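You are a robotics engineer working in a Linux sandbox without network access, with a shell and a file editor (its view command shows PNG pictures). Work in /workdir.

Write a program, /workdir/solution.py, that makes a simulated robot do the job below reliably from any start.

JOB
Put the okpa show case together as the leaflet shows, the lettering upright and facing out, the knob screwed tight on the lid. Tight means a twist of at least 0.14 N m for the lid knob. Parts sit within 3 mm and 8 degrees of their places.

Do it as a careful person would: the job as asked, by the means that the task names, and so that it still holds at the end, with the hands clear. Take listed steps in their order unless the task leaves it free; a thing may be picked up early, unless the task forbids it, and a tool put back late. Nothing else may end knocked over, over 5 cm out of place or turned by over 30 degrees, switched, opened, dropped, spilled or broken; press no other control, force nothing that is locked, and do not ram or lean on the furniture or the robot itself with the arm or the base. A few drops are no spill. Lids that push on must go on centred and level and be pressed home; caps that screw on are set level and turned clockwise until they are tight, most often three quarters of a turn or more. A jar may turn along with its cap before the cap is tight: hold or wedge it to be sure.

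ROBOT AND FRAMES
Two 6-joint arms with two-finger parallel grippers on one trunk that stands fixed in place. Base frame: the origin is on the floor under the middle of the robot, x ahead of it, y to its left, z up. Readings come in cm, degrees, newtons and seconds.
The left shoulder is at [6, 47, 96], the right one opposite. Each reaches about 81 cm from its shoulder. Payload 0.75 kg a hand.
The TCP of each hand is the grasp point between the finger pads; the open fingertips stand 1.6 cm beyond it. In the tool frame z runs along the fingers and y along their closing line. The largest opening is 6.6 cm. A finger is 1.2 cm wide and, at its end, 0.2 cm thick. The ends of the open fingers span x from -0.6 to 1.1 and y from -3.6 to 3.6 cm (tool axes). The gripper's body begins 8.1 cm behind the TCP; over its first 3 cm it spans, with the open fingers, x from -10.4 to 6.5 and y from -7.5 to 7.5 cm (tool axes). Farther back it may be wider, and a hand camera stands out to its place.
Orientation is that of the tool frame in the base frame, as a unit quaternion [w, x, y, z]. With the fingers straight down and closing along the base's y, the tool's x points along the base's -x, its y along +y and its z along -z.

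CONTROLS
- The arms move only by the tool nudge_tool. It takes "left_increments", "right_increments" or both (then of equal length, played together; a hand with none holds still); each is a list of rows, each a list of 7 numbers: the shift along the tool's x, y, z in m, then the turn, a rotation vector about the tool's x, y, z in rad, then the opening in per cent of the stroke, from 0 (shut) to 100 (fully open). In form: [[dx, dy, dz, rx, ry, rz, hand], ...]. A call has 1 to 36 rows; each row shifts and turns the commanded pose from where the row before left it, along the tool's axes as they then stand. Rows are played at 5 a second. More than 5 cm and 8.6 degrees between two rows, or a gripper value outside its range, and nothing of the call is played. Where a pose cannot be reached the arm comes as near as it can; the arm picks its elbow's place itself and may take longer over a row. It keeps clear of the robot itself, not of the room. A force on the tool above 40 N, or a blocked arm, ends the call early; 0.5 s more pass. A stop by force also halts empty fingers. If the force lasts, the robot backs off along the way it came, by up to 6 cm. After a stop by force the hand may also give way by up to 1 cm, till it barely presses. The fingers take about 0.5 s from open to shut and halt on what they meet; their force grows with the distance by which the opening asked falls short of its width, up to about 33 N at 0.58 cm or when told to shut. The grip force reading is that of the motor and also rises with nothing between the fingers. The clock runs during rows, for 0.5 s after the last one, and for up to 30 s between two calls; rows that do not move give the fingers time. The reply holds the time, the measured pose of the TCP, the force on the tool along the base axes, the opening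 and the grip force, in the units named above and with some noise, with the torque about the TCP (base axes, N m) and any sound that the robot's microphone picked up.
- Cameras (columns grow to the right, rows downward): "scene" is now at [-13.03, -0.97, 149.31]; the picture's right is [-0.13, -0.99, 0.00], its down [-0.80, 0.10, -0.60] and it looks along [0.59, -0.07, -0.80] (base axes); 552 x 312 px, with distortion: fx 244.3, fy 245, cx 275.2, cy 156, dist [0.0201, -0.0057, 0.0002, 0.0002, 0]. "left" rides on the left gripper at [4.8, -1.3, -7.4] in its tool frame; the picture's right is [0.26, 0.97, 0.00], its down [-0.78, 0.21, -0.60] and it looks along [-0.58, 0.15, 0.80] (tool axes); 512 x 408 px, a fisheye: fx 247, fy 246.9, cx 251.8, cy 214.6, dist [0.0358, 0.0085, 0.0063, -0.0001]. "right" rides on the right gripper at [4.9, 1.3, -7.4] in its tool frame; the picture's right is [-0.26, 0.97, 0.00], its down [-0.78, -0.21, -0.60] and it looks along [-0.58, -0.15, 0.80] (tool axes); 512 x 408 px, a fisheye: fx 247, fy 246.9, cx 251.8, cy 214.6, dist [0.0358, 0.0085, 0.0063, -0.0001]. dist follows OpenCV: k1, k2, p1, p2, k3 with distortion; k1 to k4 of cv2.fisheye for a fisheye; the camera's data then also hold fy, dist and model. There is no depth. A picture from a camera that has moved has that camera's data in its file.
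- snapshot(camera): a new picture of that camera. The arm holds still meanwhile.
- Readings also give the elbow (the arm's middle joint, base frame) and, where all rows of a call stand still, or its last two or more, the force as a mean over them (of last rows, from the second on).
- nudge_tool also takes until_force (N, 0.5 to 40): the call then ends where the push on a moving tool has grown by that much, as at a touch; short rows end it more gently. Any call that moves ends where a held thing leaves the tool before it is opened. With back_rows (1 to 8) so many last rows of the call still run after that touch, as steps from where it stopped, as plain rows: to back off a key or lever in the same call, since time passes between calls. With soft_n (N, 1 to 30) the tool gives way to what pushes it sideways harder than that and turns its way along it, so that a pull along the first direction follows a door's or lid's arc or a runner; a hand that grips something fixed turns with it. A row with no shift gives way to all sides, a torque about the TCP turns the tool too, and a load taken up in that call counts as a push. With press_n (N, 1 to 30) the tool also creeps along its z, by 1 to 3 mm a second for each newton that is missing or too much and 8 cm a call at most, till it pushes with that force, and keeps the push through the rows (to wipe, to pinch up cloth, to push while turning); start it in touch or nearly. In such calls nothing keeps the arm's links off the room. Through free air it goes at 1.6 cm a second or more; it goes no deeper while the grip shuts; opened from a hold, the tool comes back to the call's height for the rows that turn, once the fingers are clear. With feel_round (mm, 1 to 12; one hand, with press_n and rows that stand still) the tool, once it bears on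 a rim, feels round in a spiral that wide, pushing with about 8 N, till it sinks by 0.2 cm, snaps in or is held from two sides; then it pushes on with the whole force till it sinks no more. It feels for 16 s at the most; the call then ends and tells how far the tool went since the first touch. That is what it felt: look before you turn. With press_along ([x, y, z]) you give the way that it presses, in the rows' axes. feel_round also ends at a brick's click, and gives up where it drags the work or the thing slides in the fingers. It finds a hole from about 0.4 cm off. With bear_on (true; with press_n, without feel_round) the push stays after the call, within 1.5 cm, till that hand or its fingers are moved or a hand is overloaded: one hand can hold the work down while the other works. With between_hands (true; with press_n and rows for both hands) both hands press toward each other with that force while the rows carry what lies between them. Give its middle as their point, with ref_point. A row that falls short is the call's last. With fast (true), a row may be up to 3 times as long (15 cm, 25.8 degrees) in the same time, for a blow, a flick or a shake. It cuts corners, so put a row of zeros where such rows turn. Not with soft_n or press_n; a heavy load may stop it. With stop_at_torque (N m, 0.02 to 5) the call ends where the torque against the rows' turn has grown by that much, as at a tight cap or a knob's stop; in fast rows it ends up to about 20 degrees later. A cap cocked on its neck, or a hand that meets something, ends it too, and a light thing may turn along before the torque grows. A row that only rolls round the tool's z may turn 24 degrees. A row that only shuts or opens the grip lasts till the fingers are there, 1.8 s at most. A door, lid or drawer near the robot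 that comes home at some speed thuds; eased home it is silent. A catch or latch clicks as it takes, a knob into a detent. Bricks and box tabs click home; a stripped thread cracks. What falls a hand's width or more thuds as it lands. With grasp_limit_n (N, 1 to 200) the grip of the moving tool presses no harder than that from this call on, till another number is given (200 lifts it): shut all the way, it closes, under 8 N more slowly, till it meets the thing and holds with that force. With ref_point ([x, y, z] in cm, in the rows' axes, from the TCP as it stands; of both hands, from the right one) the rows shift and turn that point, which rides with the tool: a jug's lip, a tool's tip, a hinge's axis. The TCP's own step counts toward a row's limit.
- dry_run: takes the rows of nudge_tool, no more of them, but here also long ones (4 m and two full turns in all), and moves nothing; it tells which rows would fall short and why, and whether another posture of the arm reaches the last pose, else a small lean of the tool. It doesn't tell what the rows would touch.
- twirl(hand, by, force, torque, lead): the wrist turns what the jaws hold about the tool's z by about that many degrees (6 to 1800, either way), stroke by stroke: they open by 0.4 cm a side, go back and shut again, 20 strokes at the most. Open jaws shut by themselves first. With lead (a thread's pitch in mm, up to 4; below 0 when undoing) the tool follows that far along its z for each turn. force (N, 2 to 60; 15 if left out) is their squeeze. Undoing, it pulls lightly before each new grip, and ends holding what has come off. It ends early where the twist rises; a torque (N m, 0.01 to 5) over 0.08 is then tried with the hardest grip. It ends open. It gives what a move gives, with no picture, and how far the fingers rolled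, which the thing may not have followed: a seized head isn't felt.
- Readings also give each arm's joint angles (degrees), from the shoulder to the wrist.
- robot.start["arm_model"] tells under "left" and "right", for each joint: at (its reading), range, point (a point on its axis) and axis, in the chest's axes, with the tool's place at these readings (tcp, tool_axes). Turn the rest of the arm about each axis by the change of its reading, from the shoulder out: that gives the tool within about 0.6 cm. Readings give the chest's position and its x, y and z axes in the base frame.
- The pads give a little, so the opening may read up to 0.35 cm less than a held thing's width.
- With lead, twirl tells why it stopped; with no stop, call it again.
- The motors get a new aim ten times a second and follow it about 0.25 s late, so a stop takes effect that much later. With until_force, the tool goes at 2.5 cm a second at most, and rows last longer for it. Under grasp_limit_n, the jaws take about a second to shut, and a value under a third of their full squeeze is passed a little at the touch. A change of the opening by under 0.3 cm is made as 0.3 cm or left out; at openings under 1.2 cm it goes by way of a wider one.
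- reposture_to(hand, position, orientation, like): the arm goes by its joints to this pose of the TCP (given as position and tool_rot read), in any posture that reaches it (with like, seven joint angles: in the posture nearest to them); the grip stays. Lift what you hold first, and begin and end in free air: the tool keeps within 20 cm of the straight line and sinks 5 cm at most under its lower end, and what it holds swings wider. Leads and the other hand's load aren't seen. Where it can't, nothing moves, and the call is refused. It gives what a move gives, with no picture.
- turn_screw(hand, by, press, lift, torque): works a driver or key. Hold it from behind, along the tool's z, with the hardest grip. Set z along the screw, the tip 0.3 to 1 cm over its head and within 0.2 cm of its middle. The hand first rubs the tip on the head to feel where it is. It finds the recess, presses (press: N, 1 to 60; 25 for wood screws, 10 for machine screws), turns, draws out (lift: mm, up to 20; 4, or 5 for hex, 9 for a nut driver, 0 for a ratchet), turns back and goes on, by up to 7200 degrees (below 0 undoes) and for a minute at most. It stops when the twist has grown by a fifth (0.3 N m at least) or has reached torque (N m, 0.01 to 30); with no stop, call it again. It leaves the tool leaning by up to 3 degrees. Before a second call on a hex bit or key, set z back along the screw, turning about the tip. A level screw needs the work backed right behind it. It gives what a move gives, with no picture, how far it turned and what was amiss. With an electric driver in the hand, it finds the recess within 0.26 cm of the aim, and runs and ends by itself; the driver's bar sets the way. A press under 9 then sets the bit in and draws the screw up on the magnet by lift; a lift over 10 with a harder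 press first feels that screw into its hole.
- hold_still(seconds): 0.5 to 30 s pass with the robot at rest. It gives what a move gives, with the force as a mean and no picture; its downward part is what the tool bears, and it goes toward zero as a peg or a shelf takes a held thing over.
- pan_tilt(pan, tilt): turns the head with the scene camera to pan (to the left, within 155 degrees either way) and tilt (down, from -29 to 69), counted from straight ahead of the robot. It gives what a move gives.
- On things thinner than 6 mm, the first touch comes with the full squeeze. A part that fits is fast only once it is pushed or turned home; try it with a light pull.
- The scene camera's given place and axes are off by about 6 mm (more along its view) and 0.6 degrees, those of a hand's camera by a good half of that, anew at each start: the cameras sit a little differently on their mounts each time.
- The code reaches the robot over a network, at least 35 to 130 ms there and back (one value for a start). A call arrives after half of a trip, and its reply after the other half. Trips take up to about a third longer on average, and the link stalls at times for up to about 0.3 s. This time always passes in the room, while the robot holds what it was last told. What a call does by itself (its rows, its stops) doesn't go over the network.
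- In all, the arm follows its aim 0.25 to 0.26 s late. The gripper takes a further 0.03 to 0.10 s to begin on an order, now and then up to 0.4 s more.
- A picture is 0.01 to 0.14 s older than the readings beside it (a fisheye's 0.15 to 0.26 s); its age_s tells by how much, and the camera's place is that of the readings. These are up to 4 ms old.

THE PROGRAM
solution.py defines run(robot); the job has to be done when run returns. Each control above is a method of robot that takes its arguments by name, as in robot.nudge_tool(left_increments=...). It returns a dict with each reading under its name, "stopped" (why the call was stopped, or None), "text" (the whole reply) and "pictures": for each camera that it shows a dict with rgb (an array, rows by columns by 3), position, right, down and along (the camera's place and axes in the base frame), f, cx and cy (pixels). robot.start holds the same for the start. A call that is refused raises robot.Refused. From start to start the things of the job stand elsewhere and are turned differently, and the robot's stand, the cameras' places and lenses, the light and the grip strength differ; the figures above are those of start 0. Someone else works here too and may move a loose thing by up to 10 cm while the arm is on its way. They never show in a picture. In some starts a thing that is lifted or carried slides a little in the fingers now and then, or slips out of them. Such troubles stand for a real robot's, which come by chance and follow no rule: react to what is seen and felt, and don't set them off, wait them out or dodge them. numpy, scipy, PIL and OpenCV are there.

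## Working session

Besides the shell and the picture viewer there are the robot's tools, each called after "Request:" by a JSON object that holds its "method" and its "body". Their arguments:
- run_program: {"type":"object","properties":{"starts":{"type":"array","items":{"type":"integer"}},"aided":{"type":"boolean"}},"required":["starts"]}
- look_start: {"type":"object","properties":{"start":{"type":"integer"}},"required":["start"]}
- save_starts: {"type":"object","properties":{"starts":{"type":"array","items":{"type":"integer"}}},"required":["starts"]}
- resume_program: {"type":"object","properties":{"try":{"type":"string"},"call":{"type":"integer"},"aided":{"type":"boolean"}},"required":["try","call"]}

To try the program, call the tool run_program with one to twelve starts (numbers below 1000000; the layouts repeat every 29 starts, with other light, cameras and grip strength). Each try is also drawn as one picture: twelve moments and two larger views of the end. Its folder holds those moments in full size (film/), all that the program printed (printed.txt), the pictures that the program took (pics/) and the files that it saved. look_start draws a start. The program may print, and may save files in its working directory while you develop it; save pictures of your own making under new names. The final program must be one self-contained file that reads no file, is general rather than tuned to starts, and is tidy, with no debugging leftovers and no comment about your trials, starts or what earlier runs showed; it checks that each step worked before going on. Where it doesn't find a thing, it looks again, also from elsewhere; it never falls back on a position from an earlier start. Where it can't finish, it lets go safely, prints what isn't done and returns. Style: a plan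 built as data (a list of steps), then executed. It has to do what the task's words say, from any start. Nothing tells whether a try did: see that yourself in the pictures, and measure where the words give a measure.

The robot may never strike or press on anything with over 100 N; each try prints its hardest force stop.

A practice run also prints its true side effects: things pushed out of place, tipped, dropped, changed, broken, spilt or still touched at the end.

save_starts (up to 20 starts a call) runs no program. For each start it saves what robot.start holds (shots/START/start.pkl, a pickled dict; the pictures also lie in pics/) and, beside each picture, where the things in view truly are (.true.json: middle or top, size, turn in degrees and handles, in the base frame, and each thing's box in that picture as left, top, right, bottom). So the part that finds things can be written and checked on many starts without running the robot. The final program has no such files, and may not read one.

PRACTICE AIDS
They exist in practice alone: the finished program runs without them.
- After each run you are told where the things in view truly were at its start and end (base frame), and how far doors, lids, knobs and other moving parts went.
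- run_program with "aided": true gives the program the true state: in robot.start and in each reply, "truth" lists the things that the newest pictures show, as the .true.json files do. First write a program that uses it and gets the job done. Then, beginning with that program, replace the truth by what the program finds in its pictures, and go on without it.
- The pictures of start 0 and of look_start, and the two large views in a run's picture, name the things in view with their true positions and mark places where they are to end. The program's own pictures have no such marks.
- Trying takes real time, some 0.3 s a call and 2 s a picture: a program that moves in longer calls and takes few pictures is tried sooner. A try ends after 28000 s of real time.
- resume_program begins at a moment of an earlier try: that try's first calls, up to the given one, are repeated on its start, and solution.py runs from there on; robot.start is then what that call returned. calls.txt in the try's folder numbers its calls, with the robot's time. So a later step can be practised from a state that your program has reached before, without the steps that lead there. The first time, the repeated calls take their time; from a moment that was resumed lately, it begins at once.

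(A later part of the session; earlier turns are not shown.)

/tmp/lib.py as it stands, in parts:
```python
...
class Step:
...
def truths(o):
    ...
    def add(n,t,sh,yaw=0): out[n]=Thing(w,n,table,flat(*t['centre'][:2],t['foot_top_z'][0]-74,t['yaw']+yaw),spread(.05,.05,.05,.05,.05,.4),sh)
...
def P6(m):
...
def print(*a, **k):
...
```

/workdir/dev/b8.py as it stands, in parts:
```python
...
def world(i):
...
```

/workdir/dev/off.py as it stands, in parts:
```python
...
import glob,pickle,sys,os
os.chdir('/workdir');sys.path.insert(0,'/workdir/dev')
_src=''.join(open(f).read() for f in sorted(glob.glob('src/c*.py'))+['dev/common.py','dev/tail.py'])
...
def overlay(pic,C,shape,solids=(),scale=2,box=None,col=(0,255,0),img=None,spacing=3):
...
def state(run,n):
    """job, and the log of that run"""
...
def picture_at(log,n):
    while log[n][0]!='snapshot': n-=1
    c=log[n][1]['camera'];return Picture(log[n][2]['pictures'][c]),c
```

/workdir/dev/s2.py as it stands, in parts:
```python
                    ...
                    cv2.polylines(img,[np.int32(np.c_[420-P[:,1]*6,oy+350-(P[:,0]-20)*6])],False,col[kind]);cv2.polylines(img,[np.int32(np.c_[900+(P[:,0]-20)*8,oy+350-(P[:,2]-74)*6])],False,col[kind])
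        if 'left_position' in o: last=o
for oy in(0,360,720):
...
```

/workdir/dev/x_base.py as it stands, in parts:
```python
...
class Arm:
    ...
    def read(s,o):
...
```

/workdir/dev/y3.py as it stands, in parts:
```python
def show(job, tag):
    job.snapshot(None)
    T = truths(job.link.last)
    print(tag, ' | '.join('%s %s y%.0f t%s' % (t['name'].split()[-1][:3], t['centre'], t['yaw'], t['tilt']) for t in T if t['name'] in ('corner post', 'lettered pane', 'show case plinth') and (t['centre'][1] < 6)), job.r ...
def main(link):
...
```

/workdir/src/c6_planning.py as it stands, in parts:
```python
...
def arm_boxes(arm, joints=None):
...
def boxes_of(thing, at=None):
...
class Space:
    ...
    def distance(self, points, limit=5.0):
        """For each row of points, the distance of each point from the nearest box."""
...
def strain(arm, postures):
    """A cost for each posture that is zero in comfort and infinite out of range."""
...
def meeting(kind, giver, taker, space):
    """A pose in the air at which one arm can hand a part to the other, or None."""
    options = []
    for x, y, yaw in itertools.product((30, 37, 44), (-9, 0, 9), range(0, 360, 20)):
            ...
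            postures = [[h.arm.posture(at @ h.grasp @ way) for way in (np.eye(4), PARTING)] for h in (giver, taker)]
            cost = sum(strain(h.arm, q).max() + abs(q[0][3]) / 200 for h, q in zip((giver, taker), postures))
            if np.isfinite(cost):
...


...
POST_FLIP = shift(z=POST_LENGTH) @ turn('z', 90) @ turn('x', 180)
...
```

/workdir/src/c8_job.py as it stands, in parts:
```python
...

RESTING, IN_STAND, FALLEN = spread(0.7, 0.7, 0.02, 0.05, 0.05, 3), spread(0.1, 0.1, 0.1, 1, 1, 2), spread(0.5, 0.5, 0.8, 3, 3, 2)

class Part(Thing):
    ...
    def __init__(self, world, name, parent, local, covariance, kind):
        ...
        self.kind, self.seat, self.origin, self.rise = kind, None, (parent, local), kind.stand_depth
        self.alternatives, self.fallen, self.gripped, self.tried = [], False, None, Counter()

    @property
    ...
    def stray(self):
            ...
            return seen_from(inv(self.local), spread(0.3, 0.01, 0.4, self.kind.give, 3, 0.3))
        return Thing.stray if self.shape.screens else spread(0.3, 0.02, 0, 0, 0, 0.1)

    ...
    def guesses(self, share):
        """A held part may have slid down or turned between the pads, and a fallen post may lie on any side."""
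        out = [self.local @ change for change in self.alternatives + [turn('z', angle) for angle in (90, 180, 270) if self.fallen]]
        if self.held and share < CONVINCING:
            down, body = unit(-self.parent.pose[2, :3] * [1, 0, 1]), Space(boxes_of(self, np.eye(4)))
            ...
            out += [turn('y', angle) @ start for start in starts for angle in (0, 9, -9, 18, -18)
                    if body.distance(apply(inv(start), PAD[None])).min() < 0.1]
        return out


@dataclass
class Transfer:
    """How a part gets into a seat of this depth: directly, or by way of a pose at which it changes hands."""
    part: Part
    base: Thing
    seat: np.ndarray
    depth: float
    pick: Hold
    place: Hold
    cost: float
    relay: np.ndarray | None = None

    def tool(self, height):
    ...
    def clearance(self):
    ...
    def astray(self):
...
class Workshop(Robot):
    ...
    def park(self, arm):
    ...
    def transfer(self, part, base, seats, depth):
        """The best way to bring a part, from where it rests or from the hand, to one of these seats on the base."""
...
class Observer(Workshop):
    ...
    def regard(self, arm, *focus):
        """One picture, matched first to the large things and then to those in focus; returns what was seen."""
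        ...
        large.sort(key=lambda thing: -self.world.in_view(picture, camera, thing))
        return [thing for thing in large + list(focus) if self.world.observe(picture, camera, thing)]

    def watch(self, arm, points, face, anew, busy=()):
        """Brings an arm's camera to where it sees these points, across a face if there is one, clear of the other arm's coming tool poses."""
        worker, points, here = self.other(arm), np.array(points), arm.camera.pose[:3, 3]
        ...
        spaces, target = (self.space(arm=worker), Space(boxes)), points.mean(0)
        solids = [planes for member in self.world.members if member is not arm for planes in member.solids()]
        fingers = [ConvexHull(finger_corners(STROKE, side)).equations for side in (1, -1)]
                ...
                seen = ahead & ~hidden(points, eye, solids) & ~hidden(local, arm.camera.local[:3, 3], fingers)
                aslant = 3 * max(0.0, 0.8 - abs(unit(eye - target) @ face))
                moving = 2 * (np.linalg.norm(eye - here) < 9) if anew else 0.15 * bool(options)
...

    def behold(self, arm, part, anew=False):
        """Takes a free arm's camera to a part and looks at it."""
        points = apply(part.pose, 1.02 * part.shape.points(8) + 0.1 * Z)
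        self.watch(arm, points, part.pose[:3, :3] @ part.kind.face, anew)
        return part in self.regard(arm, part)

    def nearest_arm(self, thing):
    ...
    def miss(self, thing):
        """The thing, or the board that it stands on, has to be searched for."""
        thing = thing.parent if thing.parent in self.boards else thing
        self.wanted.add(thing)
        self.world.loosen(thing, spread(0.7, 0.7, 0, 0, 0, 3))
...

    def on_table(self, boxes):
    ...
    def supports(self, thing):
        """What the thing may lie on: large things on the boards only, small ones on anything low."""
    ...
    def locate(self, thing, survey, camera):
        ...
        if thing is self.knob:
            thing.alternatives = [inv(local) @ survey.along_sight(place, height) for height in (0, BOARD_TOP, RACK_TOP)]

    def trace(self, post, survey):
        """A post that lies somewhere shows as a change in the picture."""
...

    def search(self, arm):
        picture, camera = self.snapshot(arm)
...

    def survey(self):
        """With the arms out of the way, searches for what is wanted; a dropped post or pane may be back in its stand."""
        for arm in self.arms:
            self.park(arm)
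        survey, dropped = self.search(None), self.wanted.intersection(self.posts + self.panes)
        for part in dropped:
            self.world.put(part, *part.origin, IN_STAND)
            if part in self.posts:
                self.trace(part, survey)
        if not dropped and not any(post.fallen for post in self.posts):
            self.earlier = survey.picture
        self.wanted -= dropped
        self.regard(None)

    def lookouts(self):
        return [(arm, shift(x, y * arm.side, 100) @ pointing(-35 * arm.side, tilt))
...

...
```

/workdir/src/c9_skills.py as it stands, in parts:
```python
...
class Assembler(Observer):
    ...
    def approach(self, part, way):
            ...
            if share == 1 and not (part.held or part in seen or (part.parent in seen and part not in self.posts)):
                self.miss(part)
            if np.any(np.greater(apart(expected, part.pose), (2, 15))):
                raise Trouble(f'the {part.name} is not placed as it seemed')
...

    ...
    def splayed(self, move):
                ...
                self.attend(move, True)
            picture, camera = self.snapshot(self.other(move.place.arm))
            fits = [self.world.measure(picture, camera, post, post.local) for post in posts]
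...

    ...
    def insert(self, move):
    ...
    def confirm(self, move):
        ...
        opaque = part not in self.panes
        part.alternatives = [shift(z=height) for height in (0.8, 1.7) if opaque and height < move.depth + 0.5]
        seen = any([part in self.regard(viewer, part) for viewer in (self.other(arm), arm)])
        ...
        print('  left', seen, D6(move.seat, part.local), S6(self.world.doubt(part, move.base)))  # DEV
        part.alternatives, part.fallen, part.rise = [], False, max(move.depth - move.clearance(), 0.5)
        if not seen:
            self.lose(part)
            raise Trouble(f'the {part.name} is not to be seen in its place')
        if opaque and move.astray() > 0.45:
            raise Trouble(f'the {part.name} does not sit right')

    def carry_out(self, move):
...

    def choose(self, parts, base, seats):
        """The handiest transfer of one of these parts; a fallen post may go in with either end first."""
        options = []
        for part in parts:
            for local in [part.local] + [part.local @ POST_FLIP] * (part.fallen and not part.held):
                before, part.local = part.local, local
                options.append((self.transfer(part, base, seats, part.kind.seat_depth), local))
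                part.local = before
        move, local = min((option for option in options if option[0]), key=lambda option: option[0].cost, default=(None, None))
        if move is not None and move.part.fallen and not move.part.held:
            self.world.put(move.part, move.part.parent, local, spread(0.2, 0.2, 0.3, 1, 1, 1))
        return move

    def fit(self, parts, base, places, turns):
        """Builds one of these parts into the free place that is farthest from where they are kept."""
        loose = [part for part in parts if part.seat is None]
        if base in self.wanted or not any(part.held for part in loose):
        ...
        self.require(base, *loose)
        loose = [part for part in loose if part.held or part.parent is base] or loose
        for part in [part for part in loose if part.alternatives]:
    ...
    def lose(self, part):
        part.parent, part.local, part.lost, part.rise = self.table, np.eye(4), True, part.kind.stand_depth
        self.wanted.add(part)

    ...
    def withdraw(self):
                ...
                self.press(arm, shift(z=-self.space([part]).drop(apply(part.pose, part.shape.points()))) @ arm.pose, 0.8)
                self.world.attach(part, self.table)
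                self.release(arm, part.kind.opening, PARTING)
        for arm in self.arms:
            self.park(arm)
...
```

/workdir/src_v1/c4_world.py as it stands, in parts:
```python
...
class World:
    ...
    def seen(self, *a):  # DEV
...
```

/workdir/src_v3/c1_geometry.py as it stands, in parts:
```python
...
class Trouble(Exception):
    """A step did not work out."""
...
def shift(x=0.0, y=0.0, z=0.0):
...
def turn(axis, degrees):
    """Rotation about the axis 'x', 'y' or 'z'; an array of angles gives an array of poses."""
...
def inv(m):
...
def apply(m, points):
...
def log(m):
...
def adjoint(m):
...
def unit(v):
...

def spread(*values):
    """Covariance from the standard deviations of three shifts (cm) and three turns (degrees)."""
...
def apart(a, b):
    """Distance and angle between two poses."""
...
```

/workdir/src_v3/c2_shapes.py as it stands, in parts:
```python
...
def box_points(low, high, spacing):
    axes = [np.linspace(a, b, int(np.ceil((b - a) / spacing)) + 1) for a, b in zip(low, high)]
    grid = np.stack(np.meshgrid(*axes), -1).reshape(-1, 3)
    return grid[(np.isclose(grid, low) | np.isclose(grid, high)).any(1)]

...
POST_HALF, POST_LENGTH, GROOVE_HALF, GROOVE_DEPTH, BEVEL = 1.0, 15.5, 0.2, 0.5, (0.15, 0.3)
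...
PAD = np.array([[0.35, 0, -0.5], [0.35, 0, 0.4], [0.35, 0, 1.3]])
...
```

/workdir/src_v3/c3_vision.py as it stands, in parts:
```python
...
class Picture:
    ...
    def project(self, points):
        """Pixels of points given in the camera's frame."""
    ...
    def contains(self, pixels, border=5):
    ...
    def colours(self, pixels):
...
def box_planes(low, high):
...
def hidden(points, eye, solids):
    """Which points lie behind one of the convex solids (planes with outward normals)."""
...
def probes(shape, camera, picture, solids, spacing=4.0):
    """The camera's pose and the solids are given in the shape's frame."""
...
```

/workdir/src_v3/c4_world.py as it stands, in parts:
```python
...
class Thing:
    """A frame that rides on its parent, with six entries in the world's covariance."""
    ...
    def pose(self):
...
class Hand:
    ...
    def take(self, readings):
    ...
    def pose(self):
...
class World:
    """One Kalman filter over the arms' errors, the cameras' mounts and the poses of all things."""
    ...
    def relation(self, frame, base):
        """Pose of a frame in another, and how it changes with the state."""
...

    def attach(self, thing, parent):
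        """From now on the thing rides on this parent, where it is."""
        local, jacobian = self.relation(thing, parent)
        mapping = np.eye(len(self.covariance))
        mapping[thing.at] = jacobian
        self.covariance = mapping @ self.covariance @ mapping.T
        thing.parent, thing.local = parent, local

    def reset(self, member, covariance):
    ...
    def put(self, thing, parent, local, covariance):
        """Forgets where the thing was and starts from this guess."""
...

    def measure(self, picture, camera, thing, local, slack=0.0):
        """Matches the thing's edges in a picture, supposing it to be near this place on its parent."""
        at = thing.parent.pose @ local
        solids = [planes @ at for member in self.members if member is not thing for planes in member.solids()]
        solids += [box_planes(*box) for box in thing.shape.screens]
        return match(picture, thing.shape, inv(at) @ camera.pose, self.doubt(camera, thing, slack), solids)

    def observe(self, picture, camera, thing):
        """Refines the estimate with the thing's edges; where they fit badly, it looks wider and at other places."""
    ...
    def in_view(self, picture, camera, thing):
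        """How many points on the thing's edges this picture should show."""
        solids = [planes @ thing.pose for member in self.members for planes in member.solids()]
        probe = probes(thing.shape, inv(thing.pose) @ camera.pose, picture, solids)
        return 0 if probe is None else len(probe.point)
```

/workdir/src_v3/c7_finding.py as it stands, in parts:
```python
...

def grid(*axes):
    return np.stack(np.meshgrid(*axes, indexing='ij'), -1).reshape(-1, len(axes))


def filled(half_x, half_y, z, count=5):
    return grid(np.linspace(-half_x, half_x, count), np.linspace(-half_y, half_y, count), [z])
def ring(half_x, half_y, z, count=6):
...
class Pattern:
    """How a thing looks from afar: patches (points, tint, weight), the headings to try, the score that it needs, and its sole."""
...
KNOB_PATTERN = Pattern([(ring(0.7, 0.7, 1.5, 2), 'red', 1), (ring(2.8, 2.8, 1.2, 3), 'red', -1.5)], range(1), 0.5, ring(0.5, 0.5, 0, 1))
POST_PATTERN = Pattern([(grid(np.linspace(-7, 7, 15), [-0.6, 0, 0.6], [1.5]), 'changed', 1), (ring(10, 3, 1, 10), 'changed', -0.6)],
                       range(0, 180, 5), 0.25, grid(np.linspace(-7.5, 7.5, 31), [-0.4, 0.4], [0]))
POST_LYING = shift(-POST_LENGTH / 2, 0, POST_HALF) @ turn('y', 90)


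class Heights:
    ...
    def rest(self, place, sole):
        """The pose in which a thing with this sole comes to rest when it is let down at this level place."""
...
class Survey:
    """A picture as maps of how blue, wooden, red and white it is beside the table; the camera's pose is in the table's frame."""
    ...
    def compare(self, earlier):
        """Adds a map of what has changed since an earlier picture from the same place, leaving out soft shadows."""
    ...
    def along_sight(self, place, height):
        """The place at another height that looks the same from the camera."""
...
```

View /workdir/pics/a.png

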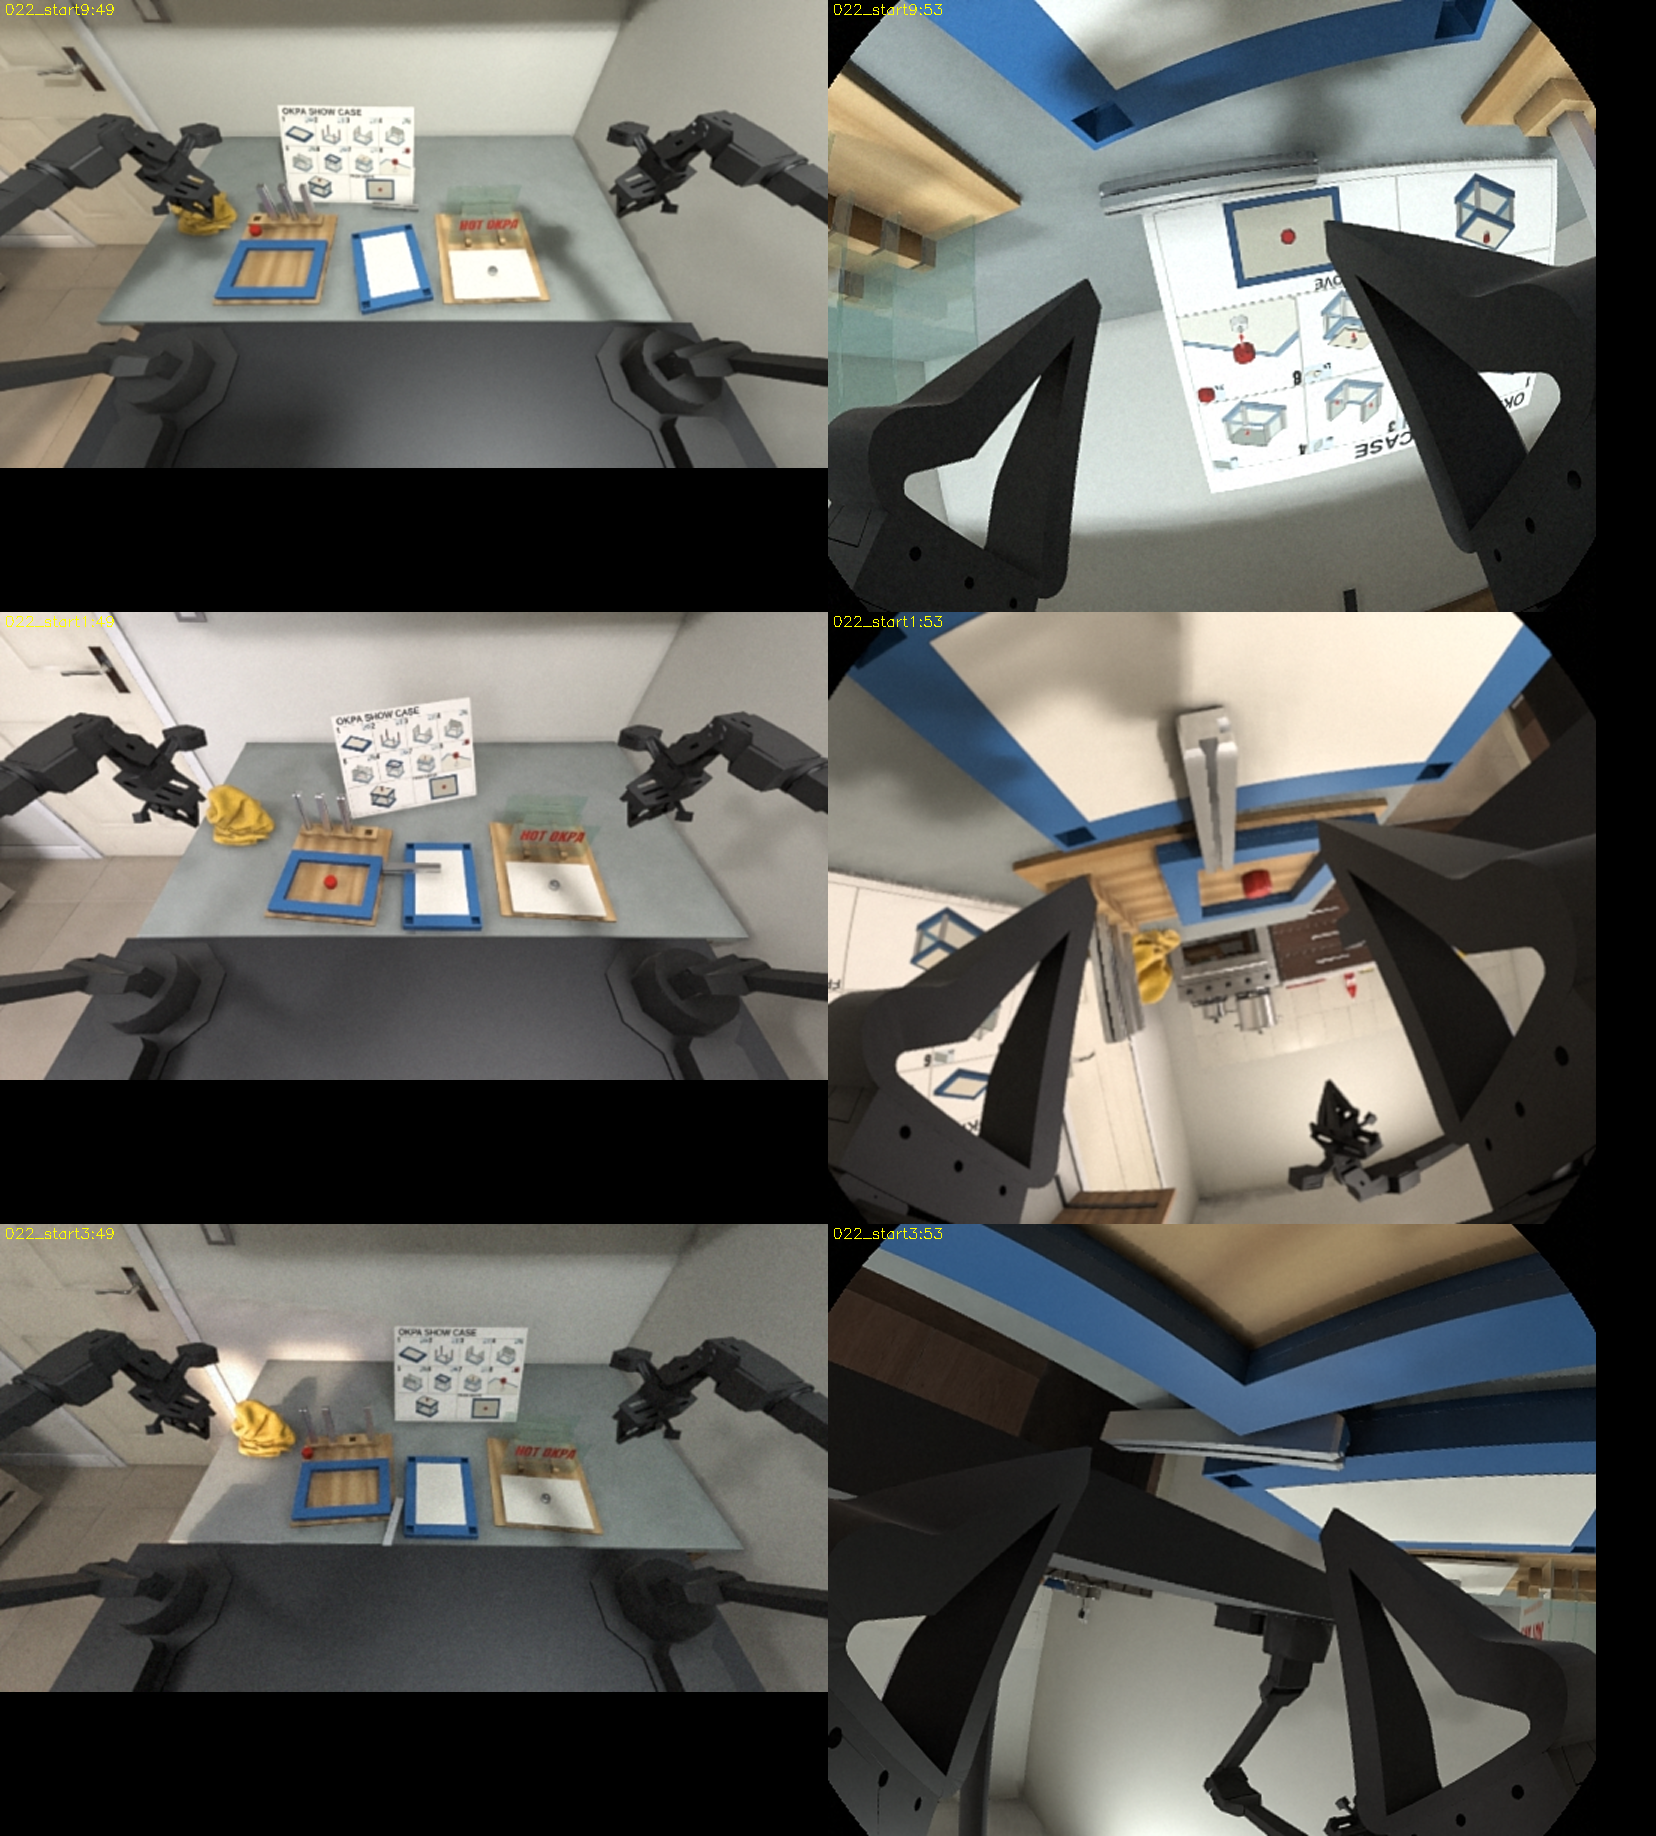

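```bash
cd /workdir && cp -r src src_v4 && python3 - <<'P'
import re
def sub(f,a,b,n=1):
    s=open(f).read();assert s.count(a)>=1,(f,a);assert n==0 or s.count(a)==n,(f,a,s.count(a));open(f,'w').write(s.replace(a,b))
# vision: groove test
s=open('src/c3_vision.py').read()
s=s.rstrip('\n')+'''


def grooves(picture, camera, solids):
    """Votes for a post's +x and +y faces bearing its grooves, and not their opposites: a groove is darker than its face."""
    votes, eye = np.zeros(4), camera[:3, 3]
    for i, face in enumerate(turn('z', np.arange(0, 360, 90))):
        points = apply(face, grid([POST_HALF], [-0.55, 0, 0.55], np.linspace(1, POST_LENGTH - 1, 40)))
        pixels = picture.project(apply(inv(camera), points))
        clear = (picture.contains(pixels) & ~hidden(points, eye, solids)).reshape(3, -1).all(0)
        if clear.sum() > 8 and unit(apply(inv(face), eye)[:2] - [POST_HALF, 0])[0] > 0.35:
            light = picture.colours(pixels.reshape(3, -1, 2))[:, clear].sum(2) + 1
            votes[i] = np.sign(0.9 - np.median(light[1] / light[::2].mean(0)))
    return votes[:2] - votes[2:]


'''
open('src/c3_vision.py','w').write(s)
sub('src/c7_finding.py','''def grid(*axes):
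    return np.stack(np.meshgrid(*axes, indexing='ij'), -1).reshape(-1, len(axes))


''','')
sub('src/c1_geometry.py','''def spread(*values):''','''def grid(*axes):
    return np.stack(np.meshgrid(*axes, indexing='ij'), -1).reshape(-1, len(axes))


def spread(*values):''')
sub('src/c2_shapes.py','''    axes = [np.linspace(a, b, int(np.ceil((b - a) / spacing)) + 1) for a, b in zip(low, high)]
    grid = np.stack(np.meshgrid(*axes), -1).reshape(-1, 3)
    return grid[(np.isclose(grid, low) | np.isclose(grid, high)).any(1)]''','''    points = grid(*[np.linspace(a, b, int(np.ceil((b - a) / spacing)) + 1) for a, b in zip(low, high)])
    return points[(np.isclose(points, low) | np.isclose(points, high)).any(1)]''')
# world
sub('src/c4_world.py','''    def attach(self, thing, parent):
        """From now on the thing rides on this parent, where it is."""
        local, jacobian = self.relation(thing, parent)
        mapping = np.eye(len(self.covariance))
        mapping[thing.at] = jacobian
        self.covariance = mapping @ self.covariance @ mapping.T
        thing.parent, thing.local = parent, local
''','''    def attach(self, thing, parent, axes=np.eye(4)):
        """From now on the thing rides on this parent, where it is; its own axes may be laid anew."""
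        local, jacobian = self.relation(thing, parent)
        mapping = np.eye(len(self.covariance))
        mapping[thing.at] = adjoint(inv(axes)) @ jacobian
        self.covariance = mapping @ self.covariance @ mapping.T
        thing.parent, thing.local = parent, local @ axes
''')
sub('src/c4_world.py','''        at = thing.parent.pose @ local
        solids = [planes @ at for member in self.members if member is not thing for planes in member.solids()]
        solids += [box_planes(*box) for box in thing.shape.screens]
''','''        at = thing.parent.pose @ local
        solids = self.solids(at, thing) + [box_planes(*box) for box in thing.shape.screens]
''')
sub('src/c4_world.py','''    def measure(self, picture''','''    def solids(self, frame=np.eye(4), without=None):
        """All that blocks the view, in a frame with this pose."""
        return [planes @ frame for member in self.members if member is not without for planes in member.solids()]

    def measure(self, picture''')
sub('src/c4_world.py','''        solids = [planes @ thing.pose for member in self.members for planes in member.solids()]
        probe = probes(thing.shape, inv(thing.pose) @ camera.pose, picture, solids)''','''        probe = probes(thing.shape, inv(thing.pose) @ camera.pose, picture, self.solids(thing.pose))''')
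sub('src/c8_job.py','''[planes for member in self.world.members if member is not arm for planes in member.solids()]''','self.world.solids(without=arm)')
# planning
sub('src/c6_planning.py','''            cost = sum(strain(h.arm, q).max() + abs(q[0][3]) / 200 for h, q in zip((giver, taker), postures))''',
'''            cost = (44 - x) / 25 + sum(strain(h.arm, q).max() + abs(q[0][3]) / 200 for h, q in zip((giver, taker), postures))''')
# finding
sub('src/c7_finding.py','''POST_PATTERN = Pattern([(grid(np.linspace(-7, 7, 15), [-0.6, 0, 0.6], [1.5]), 'changed', 1), (ring(10, 3, 1, 10), 'changed', -0.6)],
                       range(0, 180, 5), 0.25, grid(np.linspace(-7.5, 7.5, 31), [-0.4, 0.4], [0]))
POST_LYING = shift(-POST_LENGTH / 2, 0, POST_HALF) @ turn('y', 90)
''','''LYING_PATTERN = Pattern([(grid(np.linspace(-7, 7, 15), [-0.6, 0, 0.6], [1.2]), 'changed', 1), (ring(10, 3, 1, 10), 'changed', -0.6)],
                        range(0, 180, 5), 0.25, grid(np.linspace(-7.5, 7.5, 31), [-0.4, 0.4], [0]))
STANDING_PATTERN = Pattern([(grid([0], [-0.6, 0, 0.6], np.linspace(0, POST_LENGTH, 15)), 'changed', 1),
                            (apply(turn('y', -90) @ shift(POST_LENGTH / 2), ring(12, 3, 0, 10)), 'changed', -0.6)],
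                           range(1), 0.4, ring(0.5, 0.5, 0, 1))
POST_LYING = shift(-POST_LENGTH / 2, 0, POST_HALF) @ turn('y', 90)
''')
# job
f='src/c8_job.py'
sub(f,'''spread(0.1, 0.1, 0.1, 1, 1, 2), spread(0.5, 0.5, 0.8, 3, 3, 2)''','''spread(0.1, 0.1, 0.1, 1, 1, 2), spread(0.5, 0.5, 1, 3, 3, 8)''')
sub(f,'''        self.alternatives, self.fallen, self.gripped, self.tried = [], False, None, Counter()
''','''        self.alternatives, self.gripped, self.tried = [], None, Counter()
        self.fallen, self.votes = False, np.zeros(2)
''')
sub(f,'''        return Thing.stray if self.shape.screens else spread(0.3, 0.02, 0, 0, 0, 0.1)''','''        if self.fallen:
            return FALLEN
        return Thing.stray if self.shape.screens else spread(0.3, 0.02, 0, 0, 0, 0.1)''')
sub(f,'''        """A held part may have slid down or turned between the pads, and a fallen post may lie on any side."""
        out = [self.local @ change for change in self.alternatives + [turn('z', angle) for angle in (90, 180, 270) if self.fallen]]
''','''        """A held part may have slid down or turned between the pads."""
        out = list(self.alternatives)
''')
sub(f,'''                    if body.distance(apply(inv(start), PAD[None])).min() < 0.1]
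        return out
''','''                    if body.distance(apply(inv(start), PAD[None])).min() < 0.1]
        return out

    def orient(self, picture, camera):
        """Rolls the axes of a fallen post to where its grooves have been seen."""
        self.votes = self.votes + grooves(picture, inv(self.pose) @ camera.pose, self.world.solids(self.pose, self))
        print('  grooves', self.votes)  # DEV
        while self.votes.min() < 0:
            self.world.attach(self, self.parent, turn('z', 90))
            self.votes, self.gripped = self.votes[::-1] * [1, -1], self.local

    def flip(self):
        """A post is the same with its ends swapped."""
        self.world.attach(self, self.parent, POST_FLIP)
        self.votes = self.votes[::-1]
''')
sub(f,'''        return [thing for thing in large + list(focus) if self.world.observe(picture, camera, thing)]
''','''        seen = [thing for thing in large + list(focus) if self.world.observe(picture, camera, thing)]
        for post in self.posts:
            if post.fallen and post in seen:
                post.orient(picture, camera)
        return seen
''')
sub(f,'''        """Takes a free arm's camera to a part and looks at it."""
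        points = apply(part.pose, 1.02 * part.shape.points(8) + 0.1 * Z)
        self.watch(arm, points, part.pose[:3, :3] @ part.kind.face, anew)
''','''        """Takes a free arm's camera to a part and looks at it; a fallen post is to show two of its faces."""
        points = apply(part.pose, 1.02 * part.shape.points(8) + 0.1 * Z)
        faces = part.pose[:3, :3] @ np.transpose([(0.6, 0.6, 0), (0.6, -0.6, 0)] if part.fallen else [part.kind.face])
        self.watch(arm, points, faces, anew)
''')
sub(f,'''    def watch(self, arm, points, face, anew, busy=()):
        """Brings an arm's camera to where it sees these points, across a face if there is one, clear of the other arm's coming tool poses."""''',
'''    def watch(self, arm, points, faces, anew, busy=()):
        """Brings an arm's camera to where it sees these points, square to a face, clear of the other arm's coming tool poses."""''')
sub(f,'''abs(unit(eye - target) @ face))''','''np.abs(unit(eye - target) @ faces).max())''')
sub(f,'''        """The thing, or the board that it stands on, has to be searched for."""
        thing = thing.parent if thing.parent in self.boards else thing
        self.wanted.add(thing)''','''        """The thing has to be searched for."""
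        self.wanted.add(thing)''')
sub(f,'''[inv(local) @ survey.along_sight(place, height) for height''','''[survey.along_sight(place, height) for height''')
s=open(f).read()
a=s.index('    def trace(self');b=s.index('    def search(self')
s=s[:a]+'''    def traces(self, post, survey):
        """Where a dropped post may be, by what has changed in the picture near it: for each change a list of poses."""
        survey.compare(self.earlier)
        heights, (x, y, _) = self.supports(post), apply(post.pose, POST_LENGTH / 2 * Z)
        xs, ys = np.arange(max(x - 20, self.front - 2), x + 20), np.arange(y - 20, y + 20)
        ignore = self.on_table(boxes_of(post, post.origin[0].pose @ post.origin[1]) + arm_boxes(self.left) + arm_boxes(self.right))
        for _ in range(3):
            place, score = survey.search(LYING_PATTERN, xs, ys, heights, ignore)
            foot, standing = survey.search(STANDING_PATTERN, xs, ys, heights, ignore)
            print('  trace', P6(place), '%.2f' % score, P6(foot), '%.2f' % standing)  # DEV
            if standing > max(STANDING_PATTERN.enough, score - 0.15):
                yield [survey.along_sight(foot, foot[2, 3] - depth) @ turn('z', roll) for depth in (0, 1, 2) for roll in range(0, 360, 30)]
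            if score < LYING_PATTERN.enough:
                return
            yield [heights.rest(place @ shift(0, aside), LYING_PATTERN.sole) @ POST_LYING @ turn('z', roll)
                   for aside in (0, 0.8, -0.8, 1.6, -1.6, 2.4, -2.4) for roll in range(0, 360, 90)]
            ignore += boxes_of(post, place @ POST_LYING)

    def identify(self, post, places):
        """Whether two close looks agree that the post is at one of these places on the table."""
        self.world.put(post, self.table, places[0], FALLEN)
        post.fallen, post.alternatives, sightings = True, places, []
        for look in range(4):
            post.votes = np.zeros(2)
            if self.behold(self.nearest_arm(post), post, look > 0):
                sightings.append(apply(post.pose, [0 * Z, POST_LENGTH * Z]))
            if len(sightings) > 1 and np.abs(sightings[-1] - sightings[-2]).max() < 0.7:
                post.alternatives = []
                return True
            if look and not sightings:
                break
        return False

    def retrace(self, part, survey):
        """Finds a post or pane that has been dropped.  A pane is too clear to be found elsewhere than in its slots."""
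        traces = list(self.traces(part, survey)) if part in self.posts else []
        spot, part.fallen, part.alternatives = inv(self.table.pose) @ part.pose, False, []
        self.world.put(part, *part.origin, IN_STAND)
        if part in self.posts and not self.behold(self.left, part) and not any(self.identify(part, places) for places in traces):
            self.world.put(part, self.table, spot, FALLEN)
            part.lost = True
            raise Trouble(f'the {part.name} that was dropped is not to be found')
        part.rise = part.kind.stand_depth
        self.wanted.discard(part)

'''+s[b:]
a=s.index('    def survey(self');b=s.index('    def lookouts(self')
s=s[:a]+'''    def survey(self):
        """With the arms out of the way and the hands open, searches for what is wanted."""
        for arm in self.arms:
            arm.grip = 0.0 if arm.held else 100.0
            self.park(arm)
        survey = self.search(None)
        self.regard(None)
        for part in self.wanted.intersection(self.posts + self.panes):
            self.retrace(part, survey)
        if not any(post.fallen for post in self.posts):
            self.earlier = survey.picture

'''+s[b:]
open(f,'w').write(s)
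f='src/c9_skills.py'
sub(f,'''                self.miss(part)
            if np.any(np.greater''','''                self.miss(part.parent if part.parent in self.boards and part.parent not in seen else part)
            if np.any(np.greater''')
sub(f,'''        part.alternatives = [shift(z=height) for height''','''        part.alternatives = [move.seat @ shift(z=height) for height''')
sub(f,'''        part.alternatives, part.fallen, part.rise = [], False, max(move.depth - move.clearance(), 0.5)
''','''        part.alternatives, part.rise = [], max(move.depth - move.clearance(), 0.5)
''')
sub(f,'''        if opaque and move.astray() > 0.45:
            raise Trouble(f'the {part.name} does not sit right')
''','''        if (opaque and move.astray() > 0.45) or (part.fallen and apart(move.seat, part.local)[1] > 45):
            raise Trouble(f'the {part.name} does not sit right')
        part.fallen = False
''')
s=open(f).read()
a=s.index('    def choose(self');b=s.index('    def fit(self')
s=s[:a]+'''    def choose(self, parts, base, seats):
        """The handiest transfer of one of these parts; a fallen post may go in with either end first."""
        def handiest():
            moves = [self.transfer(part, base, seats, part.kind.seat_depth) for part in parts]
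            return min(filter(None, moves), key=lambda move: move.cost, default=None)

        move = handiest()
        if parts[0].fallen:
            parts[0].flip()
            other = handiest()
            if other is not None and (move is None or other.cost < move.cost):
                return other
            parts[0].flip()
        return move

'''+s[b:]
open(f,'w').write(s)
sub(f,'''[part for part in loose if part.held or part.parent is base] or loose''','''[part for part in loose if part.held or part.fallen or part.parent is base][:1] or loose''')
sub(f,'''        part.parent, part.local, part.lost, part.rise = self.table, np.eye(4), True, part.kind.stand_depth
''','''        self.world.attach(part, self.table)
        part.lost, part.rise = True, part.kind.stand_depth
''')
sub('src/c8_job.py','''        self.world.attach(self, self.parent, POST_FLIP)
        self.votes = self.votes[::-1]
''','''        self.world.attach(self, self.parent, POST_FLIP)
        self.votes, self.gripped = self.votes[::-1], self.local
''')
P
cat > dev/r1.py <<'P'
"""offline: traces for the drops of a run, then multi-start on the logged hand pictures"""
import sys;sys.path.insert(0,'/workdir/dev')
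from off import *
import time
lib.VERBOSE=0;World.seen=lambda *a:None
World.jumped=lambda s,c,t,j,b:print('    jump %.2f %.1f'%(b.share,b.evidence))
lib.print=print
for spec in sys.argv[1:]:
    run,n=spec.split(':');n=int(n);j,log=state(run,n);print('==',spec)
    for p in j.parts: p.votes=np.zeros(2)
    arm=[a for a in j.arms if a.held][0];post=arm.held;arm.held=None;j.lose(post)
    T=[(t['centre'],t['yaw'],t['tilt']) for t in truths(log[n][2]) if 'corner post' in t['name'] and (t['tilt']>10 or t['centre'][2]<82.2)];print(T)
    k=n+1;first=True;looks=0
    while looks<2:
        name,kw,o=log[k]
        if name!='snapshot': j.take(o)
        elif kw['camera']=='scene':
            if first:
                j.take(o) if 'left_position' in o else None
                sv=Survey(Picture(o['pictures']['scene']),inv(j.table.pose)@j.scene_camera.pose,j.front);t=time.time();TR=list(j.traces(post,sv));print('  %d traces %.1fs'%(len(TR),time.time()-t));first=False
                if not TR: break
                j.world.put(post,j.table,TR[0][0],lib.FALLEN);post.fallen=True;post.alternatives=TR[0]
        else:
            a=j.left if kw['camera']=='left' else j.right;pic=Picture(o['pictures'][a.name]);j.snapshot=lambda arm=None:(pic,a.camera)
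            post.votes=np.zeros(2);t=time.time();seen=j.regard(a,post);looks+=1
            print('  look',k,post in seen,apply(post.pose,[0,0,7.75]),post.pose[:3,2],(post.pose[:3,0]+post.pose[:3,1]),'%.1fs'%(time.time()-t))
        k+=1
P
export OMP_NUM_THREADS=1; python3 dev/r1.py 022_start1:45 022_start3:45 022_start3:66 022_start9:45 022_start9:66 022_start7:45 022_start5:78 022_start11:45
```

```text
== 022_start1:45
[([39.9, 0.8, 77.7], 178.0, 92)]
  trace [ 39.     0.3    2.65   0.     0.   102.1 ] 0.91 [38.3  7.5  0.   0.   0.   0. ] 0.42
  trace [54.4  16.5   2.71  0.    0.   23.7 ] 0.52 [49.4  15.5   0.91  0.    0.    0.  ] 0.43
  trace [ 41.7    4.5    2.65   0.     0.   103.2 ] 0.17 [40.8  8.7  2.6  0.   0.   0. ] 0.10
  3 traces 1.9s
  look 51 False [39.    0.3  77.47] [-0.21  0.98  0.  ] [-0.98 -0.21 -1.  ] 0.3s
    jump 0.96 30.2
  grooves [0. 1.]
  look 53 True [39.41  0.55 77.45] [ 0.04  1.   -0.03] [-1.    0.06  1.  ] 2.8s
== 022_start3:45
[([26.8, 5.1, 75.6], -103.0, 97)]
  trace [ 28.5    4.94   0.     0.     0.   167.1 ] 0.82 [24.    2.74  0.    0.    0.    0.  ] 0.78
  trace [39.3   9.34  2.69  0.    0.    1.8 ] 0.53 [33.    8.44  2.69  0.    0.    0.  ] 0.57
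  trace [ 31.7    6.84   2.69   0.     0.   171.2 ] 0.54 [33.9   5.84  2.6   0.    0.    0.  ] 0.52
  6 traces 1.6s
    jump 0.87 29.3
    jump 0.87 9.7
  grooves [0. 1.]
  look 51 True [24.56  1.39 81.21] [ 0.03 -0.06  1.  ] [-1.03 -0.97 -0.03] 3.8s
    jump 0.96 14.4
  look 53 False [24.56  1.38 81.22] [ 0.03 -0.06  1.  ] [-1.03 -0.97 -0.03] 4.2s
== 022_start3:66
[([26.8, 5.1, 75.6], -103.0, 97), ([41.1, 12.5, 77.1], 57.0, 99)]
  trace [ 42.59  10.31   0.9    0.     0.   175.9 ] 0.82 [34.89  9.81  2.59  0.    0.    0.  ] 0.80
  trace [ 28.59   5.01   0.     0.     0.   167.  ] 0.83 [23.59  2.81  0.    0.    0.    0.  ] 0.78
  trace [ 39.59  14.51   0.9    0.     0.   163.8 ] 0.74 [54.59 19.01  2.6   0.    0.    0.  ] 0.59
  5 traces 2.1s
  look 72 False [34.89  9.81 84.3 ] [ 0. -0.  1.] [1. 1. 0.] 4.0s
  look 74 False [34.89  9.81 84.3 ] [ 0. -0.  1.] [1. 1. 0.] 4.6s
== 022_start9:45
[([61.8, 6.7, 75.0], 170.0, 90)]
  trace [60.05  6.76  0.    0.    0.   84.4 ] 0.92 [59.05 12.06  0.    0.    0.    0.  ] 0.35
  trace [64.55  7.26  0.    0.    0.   88.5 ] 0.36 [58.55 11.96  0.    0.    0.    0.  ] 0.12
  trace [ 55.55  -2.34   0.     0.     0.   177.4 ] 0.02 [56.35 -2.34  0.    0.    0.    0.  ] 0.01
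  2 traces 2.0s
    jump 0.88 11.9
  grooves [1. 1.]
  look 51 True [62.24  6.18 74.85] [ 0.12  0.99 -0.02] [ 0.82 -0.12 -1.15] 2.3s
    jump 0.97 18.9
  grooves [1. 0.]
  look 53 True [62.35  6.77 74.27] [ 0.11  0.99 -0.01] [-0.76  0.09  1.19] 3.1s
== 022_start9:66
[([61.8, 6.7, 75.0], 170.0, 90), ([53.7, 6.2, 81.7], 128.0, 0)]
  trace [58.43  9.35  0.    0.    0.   41.2 ] 0.91 [53.43  6.65  0.    0.    0.    0.  ] 0.76
  trace [63.13  4.35  0.    0.    0.   37.4 ] 0.74 [61.43  6.85  0.    0.    0.    0.  ] 0.41
  trace [62.73  8.95  0.    0.    0.   40.3 ] 0.18 [61.13  7.85  0.    0.    0.    0.  ] 0.14
  3 traces 2.0s
    jump 0.75 13.0
  grooves [0. 1.]
  look 72 True [54.7   5.9  79.91] [-0.03 -0.02  1.  ] [-0.22  1.4   0.03] 4.1s
    jump 0.63 9.8
  grooves [1. 0.]
  look 74 True [53.77  5.97 81.5 ] [ 0.   -0.01  1.  ] [-1.41  0.14  0.01] 3.9s
== 022_start7:45
[([63.9, 40.7, 77.0], -83.0, 74)]
  trace [62.09 41.51  0.9   0.    0.   36.5 ] 0.74 [62.69 35.81  0.9   0.    0.    0.  ] 0.64
  trace [69.99 39.41  0.    0.    0.   22.3 ] 0.73 [63.69 36.41  0.    0.    0.    0.  ] 0.65
  trace [70.49 42.91  0.    0.    0.   23.  ] 0.41 [63.69 39.41  0.    0.    0.    0.  ] 0.34
  5 traces 2.0s
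    jump 0.69 5.9
  grooves [0. 1.]
  look 51 True [61.86 36.11 83.29] [-0.    0.06  1.  ] [-0.72 -1.22  0.07] 3.0s
  look 53 False [61.84 36.1  83.38] [-0.    0.06  1.  ] [-0.72 -1.22  0.07] 0.2s
== 022_start5:78
[([65.8, 44.4, 75.0], 177.0, 90)]
  trace [63.06 38.92  0.    0.    0.   56.5 ] 0.55 [62.56 41.12  0.    0.    0.    0.  ] 0.54
  trace [60.06 46.32  2.69  0.    0.   80.  ] 0.48 [57.16 48.52  0.    0.    0.    0.  ] 0.56
  trace [62.56 28.12  0.9   0.    0.   20.  ] 0.39 [57.06 26.12  2.69  0.    0.    0.  ] 0.31
  5 traces 2.0s
  look 84 False [62.56 41.12 81.89] [0. 0. 1.] [ 1.  1. -0.] 3.2s
  look 86 False [62.56 41.12 81.91] [0. 0. 1.] [ 1.  1. -0.] 0.2s
== 022_start11:45
[([79.6, 25.4, 75.3], 93.0, 90)]
  trace [ 60.42  37.4    2.69   0.     0.   107.3 ] 0.32 [49.62 44.6   2.69  0.    0.    0.  ] 0.34
  trace [58.72 48.2   2.69  0.    0.   65.5 ] 0.17 [49.62 44.6   2.69  0.    0.    0.  ] 0.34
  1 traces 1.3s
  look 51 False [60.43 37.4  77.64] [-0.3   0.95  0.  ] [-0.95 -0.3  -1.  ] 1.6s
  look 53 False [60.43 37.4  77.64] [-0.3   0.95  0.  ] [-0.95 -0.3  -1.  ] 0.3s
```

```bash
cd /workdir && python3 - <<'P'
s=open('dev/r1.py').read()
s=s.replace("        k+=1\n","""            C=inv(post.pose)@a.camera.pose;im=overlay(pic,C,post.shape,j.world.solids(post.pose),3);uv=pic.project(apply(inv(C),[[0,0,0],[0,0,15.5]]))*3;c=np.clip(uv.mean(0),(330,250),(1536-330,1224-250)).astype(int)
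            IMS.append(im[c[1]-250:c[1]+250,c[0]-330:c[0]+330])
        k+=1
""").replace("for spec in","IMS=[]\nfor spec in")+"\nsheet(IMS,'/workdir/pics/a.png',2,1)\n"
open('dev/r1.py','w').write(s)
P
export OMP_NUM_THREADS=1; python3 dev/r1.py 022_start1:45 022_start9:45 022_start9:66 >/dev/null
```

```text
(no output)
```

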